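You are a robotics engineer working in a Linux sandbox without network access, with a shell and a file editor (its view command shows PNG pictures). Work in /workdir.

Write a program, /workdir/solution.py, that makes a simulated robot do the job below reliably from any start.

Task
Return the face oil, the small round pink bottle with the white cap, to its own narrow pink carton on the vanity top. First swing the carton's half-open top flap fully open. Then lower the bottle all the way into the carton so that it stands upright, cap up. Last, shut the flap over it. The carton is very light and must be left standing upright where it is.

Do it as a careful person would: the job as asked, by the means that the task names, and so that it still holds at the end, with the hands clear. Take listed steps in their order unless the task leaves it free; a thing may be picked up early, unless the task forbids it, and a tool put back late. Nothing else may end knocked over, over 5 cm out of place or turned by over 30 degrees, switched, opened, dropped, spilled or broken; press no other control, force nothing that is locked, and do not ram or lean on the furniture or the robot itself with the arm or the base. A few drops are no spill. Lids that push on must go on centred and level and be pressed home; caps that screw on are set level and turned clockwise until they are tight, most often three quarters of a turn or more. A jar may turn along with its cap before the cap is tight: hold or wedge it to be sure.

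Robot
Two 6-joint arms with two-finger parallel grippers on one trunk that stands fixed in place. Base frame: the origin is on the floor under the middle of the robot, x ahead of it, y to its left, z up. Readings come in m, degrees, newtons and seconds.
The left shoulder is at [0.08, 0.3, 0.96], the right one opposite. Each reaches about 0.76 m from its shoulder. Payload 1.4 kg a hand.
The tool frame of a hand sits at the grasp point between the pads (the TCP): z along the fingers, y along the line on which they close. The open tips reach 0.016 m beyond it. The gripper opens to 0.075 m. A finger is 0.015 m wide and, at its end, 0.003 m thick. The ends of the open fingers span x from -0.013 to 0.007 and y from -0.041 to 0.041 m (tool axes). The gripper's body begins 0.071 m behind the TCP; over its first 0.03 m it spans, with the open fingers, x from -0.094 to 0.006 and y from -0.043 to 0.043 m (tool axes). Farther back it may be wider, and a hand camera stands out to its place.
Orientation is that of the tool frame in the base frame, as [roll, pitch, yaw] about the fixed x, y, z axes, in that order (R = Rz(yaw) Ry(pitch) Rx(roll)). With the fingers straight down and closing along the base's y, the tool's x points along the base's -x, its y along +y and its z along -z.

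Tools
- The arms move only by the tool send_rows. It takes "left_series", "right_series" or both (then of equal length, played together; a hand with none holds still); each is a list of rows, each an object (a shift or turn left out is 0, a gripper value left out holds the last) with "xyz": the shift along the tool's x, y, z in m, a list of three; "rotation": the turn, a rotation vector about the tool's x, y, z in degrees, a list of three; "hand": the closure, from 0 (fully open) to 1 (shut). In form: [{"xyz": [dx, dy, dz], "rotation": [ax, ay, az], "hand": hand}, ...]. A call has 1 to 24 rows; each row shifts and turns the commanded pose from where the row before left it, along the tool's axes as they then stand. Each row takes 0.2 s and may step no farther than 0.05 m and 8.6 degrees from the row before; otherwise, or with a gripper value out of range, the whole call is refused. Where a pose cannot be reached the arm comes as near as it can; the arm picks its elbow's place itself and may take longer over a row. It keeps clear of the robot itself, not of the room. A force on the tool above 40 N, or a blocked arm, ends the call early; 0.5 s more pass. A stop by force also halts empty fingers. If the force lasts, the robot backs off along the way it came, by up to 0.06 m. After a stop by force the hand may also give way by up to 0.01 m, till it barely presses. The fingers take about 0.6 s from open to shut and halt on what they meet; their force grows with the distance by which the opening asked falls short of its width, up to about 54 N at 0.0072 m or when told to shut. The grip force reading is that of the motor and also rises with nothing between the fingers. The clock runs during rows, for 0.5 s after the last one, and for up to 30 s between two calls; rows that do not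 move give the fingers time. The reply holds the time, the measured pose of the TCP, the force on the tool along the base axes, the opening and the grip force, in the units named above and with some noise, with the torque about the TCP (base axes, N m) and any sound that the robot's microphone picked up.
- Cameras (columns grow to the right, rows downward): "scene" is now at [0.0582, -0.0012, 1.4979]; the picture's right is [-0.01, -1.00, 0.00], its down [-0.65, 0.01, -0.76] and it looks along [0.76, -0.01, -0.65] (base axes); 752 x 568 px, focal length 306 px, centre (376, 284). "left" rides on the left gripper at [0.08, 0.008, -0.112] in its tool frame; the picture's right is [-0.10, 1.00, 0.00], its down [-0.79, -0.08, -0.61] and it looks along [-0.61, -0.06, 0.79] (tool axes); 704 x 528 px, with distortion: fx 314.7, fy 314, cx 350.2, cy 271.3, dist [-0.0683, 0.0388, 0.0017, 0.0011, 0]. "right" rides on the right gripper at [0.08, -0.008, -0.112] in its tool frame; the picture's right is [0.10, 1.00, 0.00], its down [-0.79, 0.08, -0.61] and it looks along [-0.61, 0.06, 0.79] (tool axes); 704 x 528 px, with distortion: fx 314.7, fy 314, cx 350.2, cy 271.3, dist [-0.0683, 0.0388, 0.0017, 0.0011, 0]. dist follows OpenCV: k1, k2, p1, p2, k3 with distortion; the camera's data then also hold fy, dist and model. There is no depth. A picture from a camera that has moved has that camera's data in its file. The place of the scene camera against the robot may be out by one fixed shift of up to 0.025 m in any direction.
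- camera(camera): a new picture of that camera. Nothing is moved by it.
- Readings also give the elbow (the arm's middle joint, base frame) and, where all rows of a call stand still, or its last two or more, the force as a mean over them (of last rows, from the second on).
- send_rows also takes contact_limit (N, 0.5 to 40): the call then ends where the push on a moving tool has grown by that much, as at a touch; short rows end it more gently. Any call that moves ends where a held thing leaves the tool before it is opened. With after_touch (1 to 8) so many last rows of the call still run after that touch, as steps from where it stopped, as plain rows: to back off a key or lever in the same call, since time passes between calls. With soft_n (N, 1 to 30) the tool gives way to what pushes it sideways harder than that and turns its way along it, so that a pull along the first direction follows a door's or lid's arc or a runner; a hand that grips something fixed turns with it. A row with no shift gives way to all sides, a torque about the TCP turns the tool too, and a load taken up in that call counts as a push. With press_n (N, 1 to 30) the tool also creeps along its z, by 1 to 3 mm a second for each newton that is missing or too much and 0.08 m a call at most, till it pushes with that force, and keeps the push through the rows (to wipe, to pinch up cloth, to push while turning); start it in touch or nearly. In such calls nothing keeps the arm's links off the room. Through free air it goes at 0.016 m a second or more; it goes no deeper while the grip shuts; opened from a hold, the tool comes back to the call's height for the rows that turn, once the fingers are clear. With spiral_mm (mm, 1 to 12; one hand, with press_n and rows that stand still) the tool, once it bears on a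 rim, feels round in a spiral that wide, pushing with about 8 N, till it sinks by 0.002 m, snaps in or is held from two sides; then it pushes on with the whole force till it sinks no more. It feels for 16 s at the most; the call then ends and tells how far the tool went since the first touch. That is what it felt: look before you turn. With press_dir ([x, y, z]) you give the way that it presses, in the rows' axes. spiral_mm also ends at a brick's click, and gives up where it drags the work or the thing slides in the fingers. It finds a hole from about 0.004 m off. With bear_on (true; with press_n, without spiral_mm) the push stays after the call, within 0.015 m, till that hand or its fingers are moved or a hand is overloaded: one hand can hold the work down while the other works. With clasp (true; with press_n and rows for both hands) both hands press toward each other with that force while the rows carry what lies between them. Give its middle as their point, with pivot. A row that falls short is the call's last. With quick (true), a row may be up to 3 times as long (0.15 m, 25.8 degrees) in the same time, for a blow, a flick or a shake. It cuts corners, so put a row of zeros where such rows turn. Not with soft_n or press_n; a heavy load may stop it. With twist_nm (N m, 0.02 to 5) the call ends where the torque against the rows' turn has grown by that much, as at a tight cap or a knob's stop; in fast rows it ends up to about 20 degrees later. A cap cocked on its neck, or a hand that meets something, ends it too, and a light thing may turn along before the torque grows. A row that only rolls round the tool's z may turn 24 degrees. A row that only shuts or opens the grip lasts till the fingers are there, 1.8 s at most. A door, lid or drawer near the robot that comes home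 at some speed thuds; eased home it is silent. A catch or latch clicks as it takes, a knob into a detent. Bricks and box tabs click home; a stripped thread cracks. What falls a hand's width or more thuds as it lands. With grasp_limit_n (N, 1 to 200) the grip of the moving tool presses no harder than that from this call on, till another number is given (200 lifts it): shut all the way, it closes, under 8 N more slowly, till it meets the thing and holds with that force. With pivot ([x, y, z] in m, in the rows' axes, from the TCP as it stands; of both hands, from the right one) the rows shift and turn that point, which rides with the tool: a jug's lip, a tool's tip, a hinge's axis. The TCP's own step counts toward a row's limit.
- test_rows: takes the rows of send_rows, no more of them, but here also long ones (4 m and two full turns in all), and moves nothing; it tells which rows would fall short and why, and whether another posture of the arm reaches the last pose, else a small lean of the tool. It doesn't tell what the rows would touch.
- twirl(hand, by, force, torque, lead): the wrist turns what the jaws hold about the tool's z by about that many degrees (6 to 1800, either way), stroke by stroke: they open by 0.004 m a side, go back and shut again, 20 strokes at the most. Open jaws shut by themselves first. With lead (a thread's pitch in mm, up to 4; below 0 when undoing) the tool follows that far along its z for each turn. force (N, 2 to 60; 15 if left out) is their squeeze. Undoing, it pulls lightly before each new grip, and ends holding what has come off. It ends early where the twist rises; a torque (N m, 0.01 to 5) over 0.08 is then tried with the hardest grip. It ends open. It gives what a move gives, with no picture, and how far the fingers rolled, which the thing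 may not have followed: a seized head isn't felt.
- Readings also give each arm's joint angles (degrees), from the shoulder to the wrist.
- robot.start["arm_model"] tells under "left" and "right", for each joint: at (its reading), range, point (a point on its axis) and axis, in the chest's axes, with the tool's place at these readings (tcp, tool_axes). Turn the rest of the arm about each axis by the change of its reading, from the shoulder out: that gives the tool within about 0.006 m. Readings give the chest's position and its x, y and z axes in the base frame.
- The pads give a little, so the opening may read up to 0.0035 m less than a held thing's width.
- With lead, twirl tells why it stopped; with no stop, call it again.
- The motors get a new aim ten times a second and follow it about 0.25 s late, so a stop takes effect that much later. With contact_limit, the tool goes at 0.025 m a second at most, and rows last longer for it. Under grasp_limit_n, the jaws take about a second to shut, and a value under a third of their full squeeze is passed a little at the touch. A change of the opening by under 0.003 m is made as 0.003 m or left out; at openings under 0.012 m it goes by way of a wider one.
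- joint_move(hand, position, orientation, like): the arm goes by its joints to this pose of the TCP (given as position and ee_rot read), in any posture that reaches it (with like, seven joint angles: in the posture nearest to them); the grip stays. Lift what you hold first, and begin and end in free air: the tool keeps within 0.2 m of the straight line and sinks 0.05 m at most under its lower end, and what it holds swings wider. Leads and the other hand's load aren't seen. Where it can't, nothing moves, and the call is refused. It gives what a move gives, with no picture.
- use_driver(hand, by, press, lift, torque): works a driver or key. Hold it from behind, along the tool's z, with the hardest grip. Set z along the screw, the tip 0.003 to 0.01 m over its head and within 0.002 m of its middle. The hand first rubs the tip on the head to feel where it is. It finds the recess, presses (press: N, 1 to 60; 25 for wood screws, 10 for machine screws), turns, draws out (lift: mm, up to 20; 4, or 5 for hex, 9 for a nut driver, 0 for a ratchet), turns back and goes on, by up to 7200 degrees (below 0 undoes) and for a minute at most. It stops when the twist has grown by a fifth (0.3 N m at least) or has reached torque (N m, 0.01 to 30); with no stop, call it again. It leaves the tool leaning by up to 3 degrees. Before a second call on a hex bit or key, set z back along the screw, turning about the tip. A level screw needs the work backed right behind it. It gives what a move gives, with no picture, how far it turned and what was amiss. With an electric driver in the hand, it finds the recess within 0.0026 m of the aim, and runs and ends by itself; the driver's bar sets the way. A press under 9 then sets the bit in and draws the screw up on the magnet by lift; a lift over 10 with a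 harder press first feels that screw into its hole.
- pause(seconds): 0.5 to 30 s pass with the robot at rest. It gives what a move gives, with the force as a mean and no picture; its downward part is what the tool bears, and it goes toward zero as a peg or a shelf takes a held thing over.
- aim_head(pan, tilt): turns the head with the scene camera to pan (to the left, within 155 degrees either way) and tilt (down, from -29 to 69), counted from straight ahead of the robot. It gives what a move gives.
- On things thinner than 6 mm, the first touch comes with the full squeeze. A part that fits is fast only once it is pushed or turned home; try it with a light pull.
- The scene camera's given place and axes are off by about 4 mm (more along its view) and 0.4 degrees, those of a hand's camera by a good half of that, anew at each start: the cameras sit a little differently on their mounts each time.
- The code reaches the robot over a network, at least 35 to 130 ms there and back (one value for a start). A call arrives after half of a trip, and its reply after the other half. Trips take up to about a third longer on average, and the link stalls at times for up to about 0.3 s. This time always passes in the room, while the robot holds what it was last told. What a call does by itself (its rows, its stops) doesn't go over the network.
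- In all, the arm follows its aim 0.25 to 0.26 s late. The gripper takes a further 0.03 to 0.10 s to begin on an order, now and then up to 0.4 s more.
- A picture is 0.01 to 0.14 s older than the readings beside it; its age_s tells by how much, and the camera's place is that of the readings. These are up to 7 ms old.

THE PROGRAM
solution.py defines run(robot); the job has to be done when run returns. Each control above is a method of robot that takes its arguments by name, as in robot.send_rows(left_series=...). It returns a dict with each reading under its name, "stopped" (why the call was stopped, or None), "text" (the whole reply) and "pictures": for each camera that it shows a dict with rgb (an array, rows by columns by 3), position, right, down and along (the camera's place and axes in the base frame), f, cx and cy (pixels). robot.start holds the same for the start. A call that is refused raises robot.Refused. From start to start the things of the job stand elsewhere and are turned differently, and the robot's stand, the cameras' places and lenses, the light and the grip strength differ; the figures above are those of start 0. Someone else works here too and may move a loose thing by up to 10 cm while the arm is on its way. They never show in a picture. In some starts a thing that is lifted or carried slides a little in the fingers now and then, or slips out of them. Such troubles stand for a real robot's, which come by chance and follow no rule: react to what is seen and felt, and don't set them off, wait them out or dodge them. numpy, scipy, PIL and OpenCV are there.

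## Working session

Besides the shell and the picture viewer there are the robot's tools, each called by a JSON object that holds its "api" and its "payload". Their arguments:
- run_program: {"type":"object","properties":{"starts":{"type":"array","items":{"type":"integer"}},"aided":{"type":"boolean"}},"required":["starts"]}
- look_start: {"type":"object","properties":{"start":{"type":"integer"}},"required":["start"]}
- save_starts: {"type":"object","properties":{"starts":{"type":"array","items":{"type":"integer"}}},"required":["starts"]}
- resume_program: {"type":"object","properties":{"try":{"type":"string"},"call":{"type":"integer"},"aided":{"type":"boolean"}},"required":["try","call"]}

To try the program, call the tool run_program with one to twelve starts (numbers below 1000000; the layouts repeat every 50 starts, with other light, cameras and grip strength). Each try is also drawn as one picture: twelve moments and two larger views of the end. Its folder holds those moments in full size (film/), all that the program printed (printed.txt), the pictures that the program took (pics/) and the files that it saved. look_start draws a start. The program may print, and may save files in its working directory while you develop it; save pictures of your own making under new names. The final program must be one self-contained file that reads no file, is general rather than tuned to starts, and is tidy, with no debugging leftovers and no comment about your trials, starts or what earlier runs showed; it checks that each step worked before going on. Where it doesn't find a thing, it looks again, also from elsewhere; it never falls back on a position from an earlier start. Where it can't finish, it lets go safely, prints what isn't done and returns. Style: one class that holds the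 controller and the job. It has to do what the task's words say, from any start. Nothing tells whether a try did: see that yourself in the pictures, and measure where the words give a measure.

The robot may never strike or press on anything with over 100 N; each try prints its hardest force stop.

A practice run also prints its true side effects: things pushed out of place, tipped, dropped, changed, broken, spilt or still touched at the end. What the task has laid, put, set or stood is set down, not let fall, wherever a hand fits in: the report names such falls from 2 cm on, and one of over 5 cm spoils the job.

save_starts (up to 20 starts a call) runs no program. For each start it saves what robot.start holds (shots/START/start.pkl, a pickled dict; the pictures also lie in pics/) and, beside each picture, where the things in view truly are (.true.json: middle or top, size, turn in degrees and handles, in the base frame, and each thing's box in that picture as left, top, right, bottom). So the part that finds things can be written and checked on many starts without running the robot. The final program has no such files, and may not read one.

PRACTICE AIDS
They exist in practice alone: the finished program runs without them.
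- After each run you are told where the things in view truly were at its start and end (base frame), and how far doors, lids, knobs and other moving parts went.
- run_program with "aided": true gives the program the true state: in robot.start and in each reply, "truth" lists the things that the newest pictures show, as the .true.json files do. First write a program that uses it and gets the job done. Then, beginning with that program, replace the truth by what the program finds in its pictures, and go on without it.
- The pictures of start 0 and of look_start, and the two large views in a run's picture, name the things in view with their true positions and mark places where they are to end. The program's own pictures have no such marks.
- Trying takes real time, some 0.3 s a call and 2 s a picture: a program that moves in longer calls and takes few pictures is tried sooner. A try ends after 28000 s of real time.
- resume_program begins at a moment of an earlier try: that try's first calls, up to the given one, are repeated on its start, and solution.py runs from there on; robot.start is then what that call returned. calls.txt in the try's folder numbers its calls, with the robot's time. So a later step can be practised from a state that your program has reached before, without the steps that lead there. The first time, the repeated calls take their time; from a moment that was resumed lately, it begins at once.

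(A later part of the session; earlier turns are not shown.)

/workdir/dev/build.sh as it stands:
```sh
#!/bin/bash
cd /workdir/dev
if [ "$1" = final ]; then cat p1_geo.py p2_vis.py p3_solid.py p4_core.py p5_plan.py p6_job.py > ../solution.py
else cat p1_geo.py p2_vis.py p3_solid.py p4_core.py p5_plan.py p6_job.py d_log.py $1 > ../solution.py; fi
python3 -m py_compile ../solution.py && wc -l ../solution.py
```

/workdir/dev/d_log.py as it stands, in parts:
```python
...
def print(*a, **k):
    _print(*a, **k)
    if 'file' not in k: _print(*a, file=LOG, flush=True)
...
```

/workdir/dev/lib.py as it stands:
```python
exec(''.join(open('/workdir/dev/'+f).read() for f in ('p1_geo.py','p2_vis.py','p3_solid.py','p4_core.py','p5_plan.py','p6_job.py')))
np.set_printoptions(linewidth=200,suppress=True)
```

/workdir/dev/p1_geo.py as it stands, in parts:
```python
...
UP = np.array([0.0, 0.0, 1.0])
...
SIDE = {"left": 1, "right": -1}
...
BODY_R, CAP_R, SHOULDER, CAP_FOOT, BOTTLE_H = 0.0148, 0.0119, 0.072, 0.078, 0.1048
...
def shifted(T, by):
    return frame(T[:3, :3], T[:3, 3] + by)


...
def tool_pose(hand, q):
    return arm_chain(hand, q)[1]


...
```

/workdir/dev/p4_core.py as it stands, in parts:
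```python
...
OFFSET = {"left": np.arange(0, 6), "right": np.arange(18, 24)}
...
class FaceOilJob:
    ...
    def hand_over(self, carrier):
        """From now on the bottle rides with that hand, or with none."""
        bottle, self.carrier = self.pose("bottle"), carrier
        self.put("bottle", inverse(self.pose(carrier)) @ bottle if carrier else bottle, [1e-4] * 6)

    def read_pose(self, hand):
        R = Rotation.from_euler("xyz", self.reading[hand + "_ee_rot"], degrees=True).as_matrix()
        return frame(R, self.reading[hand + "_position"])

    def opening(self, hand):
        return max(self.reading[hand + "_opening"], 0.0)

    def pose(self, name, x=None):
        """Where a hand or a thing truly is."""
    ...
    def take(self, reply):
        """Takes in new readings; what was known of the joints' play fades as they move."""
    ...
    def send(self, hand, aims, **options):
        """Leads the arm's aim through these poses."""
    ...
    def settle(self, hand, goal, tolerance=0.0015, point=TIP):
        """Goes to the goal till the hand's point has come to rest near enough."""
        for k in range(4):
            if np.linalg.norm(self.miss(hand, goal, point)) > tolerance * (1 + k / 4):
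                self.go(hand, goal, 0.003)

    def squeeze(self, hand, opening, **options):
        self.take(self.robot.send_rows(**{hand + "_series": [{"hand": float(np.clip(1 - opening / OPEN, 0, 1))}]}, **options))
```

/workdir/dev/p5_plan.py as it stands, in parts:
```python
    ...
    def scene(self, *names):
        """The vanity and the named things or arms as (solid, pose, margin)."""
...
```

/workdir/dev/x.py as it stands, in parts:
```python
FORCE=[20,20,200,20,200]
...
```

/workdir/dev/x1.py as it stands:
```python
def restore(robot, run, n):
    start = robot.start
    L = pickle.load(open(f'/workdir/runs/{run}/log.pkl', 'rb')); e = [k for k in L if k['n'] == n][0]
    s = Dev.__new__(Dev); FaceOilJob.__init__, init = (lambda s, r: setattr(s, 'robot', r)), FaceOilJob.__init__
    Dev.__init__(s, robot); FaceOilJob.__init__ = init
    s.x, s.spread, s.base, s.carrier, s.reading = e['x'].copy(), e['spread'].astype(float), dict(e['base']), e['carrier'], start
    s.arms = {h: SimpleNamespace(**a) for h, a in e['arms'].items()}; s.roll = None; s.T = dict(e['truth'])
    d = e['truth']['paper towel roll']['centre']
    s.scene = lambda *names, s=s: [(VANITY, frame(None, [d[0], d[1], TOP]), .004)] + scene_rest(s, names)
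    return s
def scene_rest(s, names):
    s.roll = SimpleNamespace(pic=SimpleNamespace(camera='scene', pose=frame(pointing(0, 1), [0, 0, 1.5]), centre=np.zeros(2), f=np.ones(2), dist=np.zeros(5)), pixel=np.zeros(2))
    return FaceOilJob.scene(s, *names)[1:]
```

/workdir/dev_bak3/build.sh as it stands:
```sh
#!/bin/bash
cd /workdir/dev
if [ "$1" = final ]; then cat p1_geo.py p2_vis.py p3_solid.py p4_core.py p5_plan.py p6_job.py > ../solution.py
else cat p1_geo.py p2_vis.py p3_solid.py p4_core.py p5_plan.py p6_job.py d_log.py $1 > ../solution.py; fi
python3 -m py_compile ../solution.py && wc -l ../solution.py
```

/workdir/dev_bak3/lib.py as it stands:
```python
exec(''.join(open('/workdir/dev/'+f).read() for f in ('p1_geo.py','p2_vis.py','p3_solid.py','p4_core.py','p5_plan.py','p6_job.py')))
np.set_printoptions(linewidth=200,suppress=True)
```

{"api": "run_program", "payload": {"starts": [69,97], "aided": true}}

```text
start 69: the program ran to its end; ended at 341 s after 216 calls; force stops 0; side effects: none; picture: runs/022_start69/film.png
truly, at the start (base frame, m): face oil box flap middle [0.532, 0.057, 1.009], turned to 45.0 degrees (shut 0.0, open 160.0); face oil bottle middle [0.464, 0.136, 0.922], turned -83.0 degrees; oil box top [0.535, 0.055, 0.882], turned 50.0 degrees; mirror cord middle [0.441, -0.417, 0.887]; mirror light knob middle [0.509, -0.315, 0.918], turned to 0.0 degrees (shut 0.0, open 90.0); makeup mirror middle [0.538, -0.358, 1.03], turned -146.0 degrees; face oil cap middle [0.464, 0.136, 0.971], turned -84.0 degrees; tissue box middle [0.466, -0.53, 0.936], turned -90.0 degrees; right vanity drawer middle [0.572, -0.333, 0.752], slid to 0.0 (shut 0.0, open 0.36); mirror plug middle [0.592, -0.451, 0.888], turned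 -108.0 degrees; face oil box middle [0.535, 0.055, 0.936], turned 50.0 degrees; cat toy pack middle [0.556, -0.538, 0.964], turned -98.0 degrees; catnip tube middle [0.6, -0.503, 0.938], turned -120.0 degrees; rose mist bottle middle [0.664, -0.342, 0.933], turned -125.0 degrees; paper towel roll middle [0.635, -0.2, 1.021], turned 110.0 degrees; makeup mirror head middle [0.538, -0.358, 1.173], turned to 37.0 degrees (shut -20.0, open 200.0)
truly, at the end (base frame, m): face oil box flap middle [0.532, 0.057, 1.009], turned to 45.0 degrees (shut 0.0, open 160.0); face oil bottle middle [0.471, 0.144, 0.922], turned -94.0 degrees; oil box top [0.535, 0.055, 0.882], turned 50.0 degrees; face oil cap middle [0.471, 0.144, 0.971], turned -94.0 degrees; face oil box middle [0.535, 0.055, 0.936], turned 50.0 degrees; mirror light knob middle [0.509, -0.315, 0.918], turned to 0.0 degrees (shut 0.0, open 90.0); makeup mirror head middle [0.538, -0.358, 1.173], turned to 37.0 degrees (shut -20.0, open 200.0); mirror cord middle [0.441, -0.417, 0.887]; makeup mirror middle [0.538, -0.358, 1.03], turned -146.0 degrees; tissue box middle [0.466, -0.53, 0.936], turned -90.0 degrees; paper towel roll middle [0.635, -0.2, 1.021], turned 110.0 degrees; rose mist cap middle [0.664, -0.342, 0.992], turned -125.0 degrees; catnip cap middle [0.6, -0.503, 0.994], turned -120.0 degrees; mirror plug middle [0.592, -0.451, 0.888], turned -108.0 degrees; rose mist bottle middle [0.664, -0.342, 0.933], turned -125.0 degrees; pink lotion spray button middle [0.688, -0.114, 1.006], slid to -0.0 (shut 0.0, open 0.005)
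truly, parts that move: face oil box flap turns from 0 (shut) to 160 (open) degrees: 45 at the start, 45 to 45 on the way, 45 at the end; mirror light knob turns from 0 (shut) to 90 (open) degrees: 0 at the start, 0 to 0 on the way, 0 at the end; right vanity drawer slides from 0 (shut) to 360 (open) mm: 0 at the start, 0 to 0 on the way, 0 at the end; makeup mirror head turns from -20 (shut) to 200 (open) degrees: 37 at the start, 37 to 37 on the way, 37 at the end; pink lotion spray button slides from 0 (shut) to 5 (open) mm: -0 at the start, -0 to -0 on the way, -0 at the end; black body mist spray button slides from 0 (shut) to 5 (open) mm: -0 at the start, -0 to -0 on the way, -0 at the end; eye wash box flap turns from 0 (shut) to 160 (open) degrees: -0 at the start, -0 to -0 on the way, -0 at the end; cold tap lever turns from 0 (shut) to 75 (open) degrees: 0 at the start, 0 to 0 on the way, 0 at the end
-1 -2 -1 1 -2 -1 -2 -0 | -1 -0 -1 -0 -1 1 -0 1 | 1 0 -0 1 -0 1 -0 2 | -2 -1 -2 0 -1 1 -2 0 | -40 -41 -40 -40 -41 -40 -41 -40

start 97: the program ran to its end; ended at 35 s after 19 calls; force stops 0; side effects: none; picture: runs/022_start97/film.png
truly, at the start (base frame, m): face oil box flap middle [0.577, 0.096, 1.009], turned to 45.0 degrees (shut 0.0, open 160.0); face oil bottle middle [0.5, 0.064, 0.922], turned 5.0 degrees; oil box top [0.58, 0.094, 0.882], turned 57.0 degrees; mirror cord middle [0.391, -0.367, 0.887]; makeup mirror middle [0.488, -0.308, 1.03], turned -146.0 degrees; right vanity drawer middle [0.522, -0.283, 0.752], slid to 0.0 (shut 0.0, open 0.36); tissue box middle [0.416, -0.48, 0.936], turned -90.0 degrees; mirror plug middle [0.542, -0.401, 0.888], turned -108.0 degrees; face oil cap middle [0.5, 0.064, 0.971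], turned 5.0 degrees; rose mist bottle middle [0.614, -0.292, 0.933], turned -125.0 degrees; cat toy pack middle [0.506, -0.488, 0.964], turned -98.0 degrees; catnip tube middle [0.55, -0.453, 0.938], turned -120.0 degrees; paper towel roll middle [0.585, -0.15, 1.021], turned 110.0 degrees; face oil box middle [0.58, 0.094, 0.936], turned 57.0 degrees; makeup mirror head middle [0.488, -0.308, 1.173], turned to 37.0 degrees (shut -20.0, open 200.0); eye wash box middle [0.656, -0.258, 0.936], turned -95.0 degrees
truly, at the end (base frame, m): face oil box flap middle [0.577, 0.096, 1.009], turned to 45.0 degrees (shut 0.0, open 160.0); face oil bottle middle [0.5, 0.064, 0.922], turned 5.0 degrees; oil box top [0.58, 0.094, 0.882], turned 57.0 degrees; face oil cap middle [0.5, 0.064, 0.971], turned 5.0 degrees; face oil box middle [0.58, 0.094, 0.936], turned 57.0 degrees; pink lotion spray button middle [0.638, -0.064, 1.006], slid to -0.0 (shut 0.0, open 0.005); pink lotion cap middle [0.638, -0.064, 0.998], turned -96.0 degrees; paper towel roll middle [0.585, -0.15, 1.021], turned 110.0 degrees; pink lotion bottle middle [0.638, -0.064, 0.937], turned -96.0 degrees; black body mist spray button middle [0.693, -0.01, 1.068], slid to -0.0 (shut 0.0, open 0.005); black body mist cap middle [0.693, -0.01, 1.062], turned -102.0 degrees; black body mist bottle middle [0.693, -0.01, 0.968], turned -102.0 degrees; roll-on perfume cap middle [0.705, -0.117, 0.983], turned -90.0 degrees; brow gel cap middle [0.722, -0.065, 0.975], turned -90.0 degrees; hair mist spray button middle [0.713, -0.151, 1.017], slid to -0.0 (shut 0.0, open 0.005); roll-on perfume bottle middle [0.705, -0.117, 0.929], turned -90.0 degrees
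truly, parts that move: face oil box flap turns from 0 (shut) to 160 (open) degrees: 45 at the start, 45 to 45 on the way, 45 at the end; right vanity drawer slides from 0 (shut) to 360 (open) mm: 0 at the start, 0 to 0 on the way, 0 at the end; makeup mirror head turns from -20 (shut) to 200 (open) degrees: 37 at the start, 37 to 37 on the way, 37 at the end; night light switch slides from 0 (shut) to 10 (open) mm: 0 at the start, 0 to 0 on the way, 0 at the end; eye wash box flap turns from 0 (shut) to 160 (open) degrees: -0 at the start, -0 to -0 on the way, -0 at the end; mirror light knob turns from 0 (shut) to 90 (open) degrees: 0 at the start, 0 to 0 on the way, 0 at the end; black body mist spray button slides from 0 (shut) to 5 (open) mm: -0 at the start, -0 to -0 on the way, -0 at the end; pink lotion spray button slides from 0 (shut) to 5 (open) mm: -0 at the start, -0 to -0 on the way, -0 at the end
nogrip
```

```bash
cd /workdir/dev; cat > x3.py <<'E'
def run(robot):
    s = restore(robot, '020_start69', 11); h='left'
    s.setbacks=0; s.packed=False
    s.arms[h].aim = s.read_pose(h); s.take(robot.start)
    T0=s.pose(h); s.settle(h, shifted(T0, -DEEP*UP))
    s.squeeze(h, 2*CAP_R+.015); s.squeeze(h, 0, grasp_limit_n=FORCE); s.hand_over(h)
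    def rel():
        r=robot.camera(camera=h); t={k['name']:k for k in r['truth']}; b=t.get('face oil bottle',{}); P=s.pose(h)
        print('%.1f'%s.reading['time'],'z %.4f'%P[2,3],'bot-tcp',(np.array(b.get('centre',[0,0,0]))-P[:3,3]).round(4),'tilt',b.get('tilt'),s.opening(h),s.reading[h+'_gripper_force'])
    rel()
    try:
        s.send(h,[shifted(s.arms[h].aim,z*UP) for z in (.045,.09,.12)]); rel()
        for k in range(6): s.take(robot.pause(seconds=.5)); rel()
    except RuntimeError as e: print(e); rel()
E
(cat x1.py; echo 'DEEP=.055; FORCE=20'; cat x3.py) > x.py; ./build.sh x.py
python3 - <<'E'
import pickle,glob,numpy as np
from lib import *
for d in sorted(glob.glob('/workdir/runs/0[12][0789]_start*')):
    if not 17<=int(d.split('/')[-1][:3])<=20: continue
    try: L=pickle.load(open(d+'/log.pkl','rb'))
    except Exception: continue
    o=[]
    for e in L:
        h=e['carrier']
        if h in SIDE and e['camera']==h and 'face oil bottle' in e['truth']:
            a=e['arms'][h]; T=tool_pose(h,a['angles']+L[-1]['x'][OFFSET[h]]); o.append('%.0f'%((e['truth']['face oil bottle']['centre'][2]-T[2,3])*1e3))
    print(d.split('/')[-1],' '.join(o))
E
```

```text
1670 ../solution.py
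018_start24 -59 -60 -60 -60 -61 -60 -60 -59 -59 -60
018_start3 -62 -63 -62 -62 -62 -63 -62 -62 -63 -64 -62 -62
019_start1 
019_start12 -62 -65 -64 -65 -64 -64 -65 -65 -65 -64
019_start20 -64 -62 -62 -63 -63 -63 -63 -63 -62 -62
019_start26 -65
019_start33 
019_start44 -63 -62 -61 -62 -62 -62 -62 -62 -62 -62 -62
019_start47 
019_start8 -60 -59 -60 -61 -60 -60 -61 -61 -61 -61 -60 -60
020_start51 -65 -60 -60 -61 -61 -60 -60 -60
020_start69 -63 -62 -63 -63 -65 -64
020_start77 
020_start78 -63 -64 -64 -63 -60 -60 -61 -62 -62 -61 -62 -61 -61
020_start86 -65 -64 -63 -65 -65 -65 -65 -65 -65 -64 -65 -64
020_start90 -65 -65 -63 -63 -65 -62 -61 -62 -63 -61 -62 -62 -61 -60
020_start96 -67 -64 -65 -65 -59 -60 -61 -62 -61 -61 -61 -61 -62 -61
020_start97 -67
```

{"api": "resume_program", "payload": {"try": "020_start69", "call": 30, "aided": true}}

```text
start 69: the program ran to its end; ended at 92 s after 7 calls; force stops 0; side effects: none; picture: runs/023_start69/film.png
truly, at the start (base frame, m): face oil box flap middle [0.532, 0.057, 1.009], turned to 45.0 degrees (shut 0.0, open 160.0); face oil bottle middle [0.464, 0.136, 0.922], turned -83.0 degrees; oil box top [0.535, 0.055, 0.882], turned 50.0 degrees; mirror cord middle [0.441, -0.417, 0.887]; mirror light knob middle [0.509, -0.315, 0.918], turned to 0.0 degrees (shut 0.0, open 90.0); makeup mirror middle [0.538, -0.358, 1.03], turned -146.0 degrees; face oil cap middle [0.464, 0.136, 0.971], turned -84.0 degrees; tissue box middle [0.466, -0.53, 0.936], turned -90.0 degrees; right vanity drawer middle [0.572, -0.333, 0.752], slid to 0.0 (shut 0.0, open 0.36); mirror plug middle [0.592, -0.451, 0.888], turned -108.0 degrees; face oil box middle [0.535, 0.055, 0.936], turned 50.0 degrees; cat toy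 pack middle [0.556, -0.538, 0.964], turned -98.0 degrees; catnip tube middle [0.6, -0.503, 0.938], turned -120.0 degrees; rose mist bottle middle [0.664, -0.342, 0.933], turned -125.0 degrees; paper towel roll middle [0.635, -0.2, 1.021], turned 110.0 degrees; makeup mirror head middle [0.538, -0.358, 1.173], turned to 37.0 degrees (shut -20.0, open 200.0)
truly, at the end (base frame, m): face oil box flap middle [0.532, 0.057, 1.009], turned to 45.0 degrees (shut 0.0, open 160.0); face oil bottle middle [0.446, 0.151, 0.923], turned -99.0 degrees; oil box top [0.535, 0.055, 0.882], turned 50.0 degrees; face oil cap middle [0.444, 0.152, 0.972], turned -99.0 degrees; face oil box middle [0.535, 0.055, 0.936], turned 50.0 degrees; mirror light knob middle [0.509, -0.315, 0.918], turned to 0.0 degrees (shut 0.0, open 90.0); makeup mirror head middle [0.538, -0.358, 1.173], turned to 37.0 degrees (shut -20.0, open 200.0); mirror cord middle [0.441, -0.417, 0.887]; makeup mirror middle [0.538, -0.358, 1.03], turned -146.0 degrees; pink lotion spray button middle [0.688, -0.114, 1.006], slid to -0.0 (shut 0.0, open 0.005); pink lotion cap middle [0.688, -0.114, 0.998], turned -96.0 degrees; black body mist spray button middle [0.743, -0.06, 1.068], slid to -0.0 (shut 0.0, open 0.005); black body mist cap middle [0.743, -0.06, 1.062], turned -102.0 degrees; tissue box middle [0.466, -0.53, 0.936], turned -90.0 degrees; black body mist bottle middle [0.743, -0.06, 0.968], turned -102.0 degrees; pink lotion bottle middle [0.688, -0.114, 0.937], turned -96.0 degrees
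truly, parts that move: face oil box flap turns from 0 (shut) to 160 (open) degrees: 45 at the start, 45 to 45 on the way, 45 at the end; mirror light knob turns from 0 (shut) to 90 (open) degrees: 0 at the start, 0 to 0 on the way, 0 at the end; right vanity drawer slides from 0 (shut) to 360 (open) mm: 0 at the start, 0 to 0 on the way, 0 at the end; makeup mirror head turns from -20 (shut) to 200 (open) degrees: 37 at the start, 37 to 37 on the way, 37 at the end; pink lotion spray button slides from 0 (shut) to 5 (open) mm: -0 at the start, -0 to -0 on the way, -0 at the end; black body mist spray button slides from 0 (shut) to 5 (open) mm: -0 at the start, -0 to -0 on the way, -0 at the end
90.2 z 0.9304 bot-tcp [ 0.0081  0.0066 -0.0084] tilt 0 0.029 16.6
the left arm was stopped: stopped in row 3 (left hand): the held thing left the tool; the commanded pose is now the measured one
92.2 z 1.0406 bot-tcp [-0.0063  0.0166 -0.1176] tilt 1 0.0112 0.0
```

```bash
cd /workdir/dev; python3 v.py 020_start69 195 204 'squeeze' | cut -c1-130 | head -8; echo; python3 v.py 020_start77 8 45 'route,go ' | cut -c1-140 | sed -n '1,20p'; grep PLAN ../runs/020_start86/say.txt | cut -c1-120;  python3 v.py 020_start78 0 445 'route,go ' | grep -e read_flap -e PLAN | cut -c1-140; python3 - <<'E'
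import cv2,glob,numpy as np
fs=[f for f in sorted(glob.glob('/workdir/runs/020_start69/pics/*scene.png'))]
gs=[f for f in sorted(glob.glob('/workdir/runs/020_start97/pics/*scene.png'))]
print(fs,gs[-1])
t=[cv2.resize(cv2.imread(f)[150:350,220:520],None,fx=1.7,fy=1.7) for f in (fs[3],fs[4],gs[-1])]
cv2.imwrite('/workdir/m.png',np.hstack(t))
E
```

```text
c195 STOPPED stopped in row 8 (L hand): the held thing L the tool; the commanded pose is now the measured one
While lowering the bottle into the carton: the L arm was stopped: stopped in row 8 (L hand): the held thing L the tool; the comman
c195 >> recover
c195 route L 1 [0.28 .27 1.08] (-10 30 0) doubt .0017
c198 search#72 c fl 160/160 box-1-8 -2° @508,21,128 t0
c198 search#72 bottle False fl 160/160 box-1-8 -2° @508,21,128 t0
c200 search#73 b fl 160/160 box-2-8 -2° @508,21,128 t0 bot-109-88+28 z-28 t0/91
c200 route L 1 [0.367 .14 1.025] (-45 62 0) doubt .0039

c8 search#1 c fl 45/45 box-22+9 +179° @616,-111,134 t0
c8 search#1 b fl 45/45 box-23+9 +179° @616,-111,134 t0 bot-21+10+0 z0 t0/0
c10 #2 L c b.89/74 c.72/118 f.26/28 su 2.2 fl 45/45 box-8+3 +179° @616,-111,134 t0 bot-7+4+0 z0 t0/0
c13 #3 R c b.88/68 c.85/117 f.00/28 su 3.4 fl 45/45 box-10-0 +179° @616,-111,134 t0 bot-9+2+0 z0 t0/0
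c15 #4 L c b.95/75 c.67/133 f.20/36 su 2.4* fl 45/45 box-7-4 +179° @616,-111,134 t0 bot-5-2+0 z0 t0/0
c17 #5 R c b.83/104 c.87/170 f.00/30 su 1.9 fl 45/45 box-8-5 +179° @616,-111,134 t0 bot-6-3+0 z0 t0/0
c18 read_flap#6 L False b.94/75 c.65/133 f.23/38 su .8* fl 45/45 box-8-6 +179° @616,-111,134 t0 bot-6-3+0 z0 t0/0
c19 read_flap#7 R True c.93/149 f.81/15 su .7 fl 1/45 box-7-6 +179° @616,-111,134 t0 bot-6-3+0 z0 t0/0
c19 >> open_flap
c19 PLAN flap cinf 
c19 PLAN flap cinf 
While opening the flap: the hands can't get at the flap.
c19 >> recover
c20 squeeze L .075 .075 .0
c21 squeeze R .075 .075 .1
c27 #9 L c b.88/89 c.87/108 f1.00/1 su .7 fl 1/45 box-7-6 +179° @616,-111,134 t0 bot-6-3+0 z0 t0/0
c29 #10 R c b.92/73 c.87/126 f.53/25 su .5 fl 1/45 box-7-6 +179° @616,-111,134 t0 bot-6-3+0 z0 t0/0
c31 #11 L c b.86/122 c.93/146 f.58/2 su 1.0 fl 1/45 box-7-6 +179° @616,-111,134 t0 bot-5-3+0 z0 t0/0
c33 #12 R c b.76/83 c.83/158 f.49/35 su 2.3 fl 1/45 box-10-9 +179° @616,-111,134 t0 bot-8-6+0 z0 t0/0
c34 read_flap#13 L False b.86/122 c.93/159 f.94/17 su .8 fl 0/45 box-10-9 +179° @616,-111,134 t0 bot-8-6+0 z0 t0/0
 30.7 c17   PLAN flap c3.2 160 c2.6 press(-49 74 40) push right(64 84 -80)
119.6 c59   PLAN flap c1.2 160 c0.6 press(-48 74 0) push right(37 84 -0)
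188.9 c93   PLAN flap c1.2 160 c0.6 press(-49 74 0) push right(37 84 0)
259.2 c128   PLAN flap c1.2 160 c0.6 press(-49 74 0) push right(37 84 0)
404.6 c215   PLAN flap cinf 
436.8 c230   PLAN flap cinf 
467.2 c244   PLAN flap cinf 
497.4 c258   PLAN flap c3.8 0 c3.2  push left(-40 97 -80)
c17 read_flap#6 L True c.91/149 f.82/38 su .6 fl 46/45 box-2+4 +0° @597,-6,156 t0 bot-2+4+0 z0 t0/0
c17 PLAN flap cinf 
c17 PLAN flap c5.5 66 c2.7 grip(180 68 0) push L(120 84 -80) ; 160 c1.6 press(129 86 -40) push R(-127 58 -0)
c17 PLAN park c4.3 [0.39 .004 .88 ]
c46 PLAN flap c5.4 66 c2.6 grip(180 68 0) push L(120 84 -80) ; 160 c1.6 press(-118 86 -0) push L(129 71 0)
c46 PLAN flap c5.4 66 c2.6 grip(180 68 0) push L(120 84 -80) ; 160 c1.6 press(-118 86 -0) push L(129 71 0)
c90 read_flap#27 R True c.91/169 f.81/39 su .2 fl 68/66 box-0+4 +0° @596,-5,156 t0 bot+0+3+0 z0 t0/0
c90 PLAN flap c2.1 160 c1.5 press(-118 86 -0) push L(129 71 0)
c130 read_flap#42 R True c.87/172 f.77/41 su .4 fl 159/158 box-0+4 +0° @595,-5,159 t0 bot+0+3+0 z0 t0/0
c176 PLAN flap c1.3 0 c0.7 push L(-180 84 -0)
c208 read_flap#79 R True c.98/175 f1.00/30 su .2 fl 0/-0 box-0+4 +0° @595,-5,159 t0
['/workdir/runs/020_start69/pics/000_scene.png', '/workdir/runs/020_start69/pics/010_scene.png', '/workdir/runs/020_start69/pics/046_scene.png', '/workdir/runs/020_start69/pics/195_scene.png', '/workdir/runs/020_start69/pics/228_scene.png', '/workdir/runs/020_start69/pics/230_scene.png', '/workdir/runs/020_start69/pics/244_scene.png', '/workdir/runs/020_start69/pics/246_scene.png', '/workdir/runs/020_start69/pics/248_scene.png', '/workdir/runs/020_start69/pics/262_scene.png', '/workdir/runs/020_start69/pics/264_scene.png', '/workdir/runs/020_start69/pics/266_scene.png', '/workdir/runs/020_start69/pics/268_scene.png'] /workdir/runs/020_start97/pics/242_scene.png
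```

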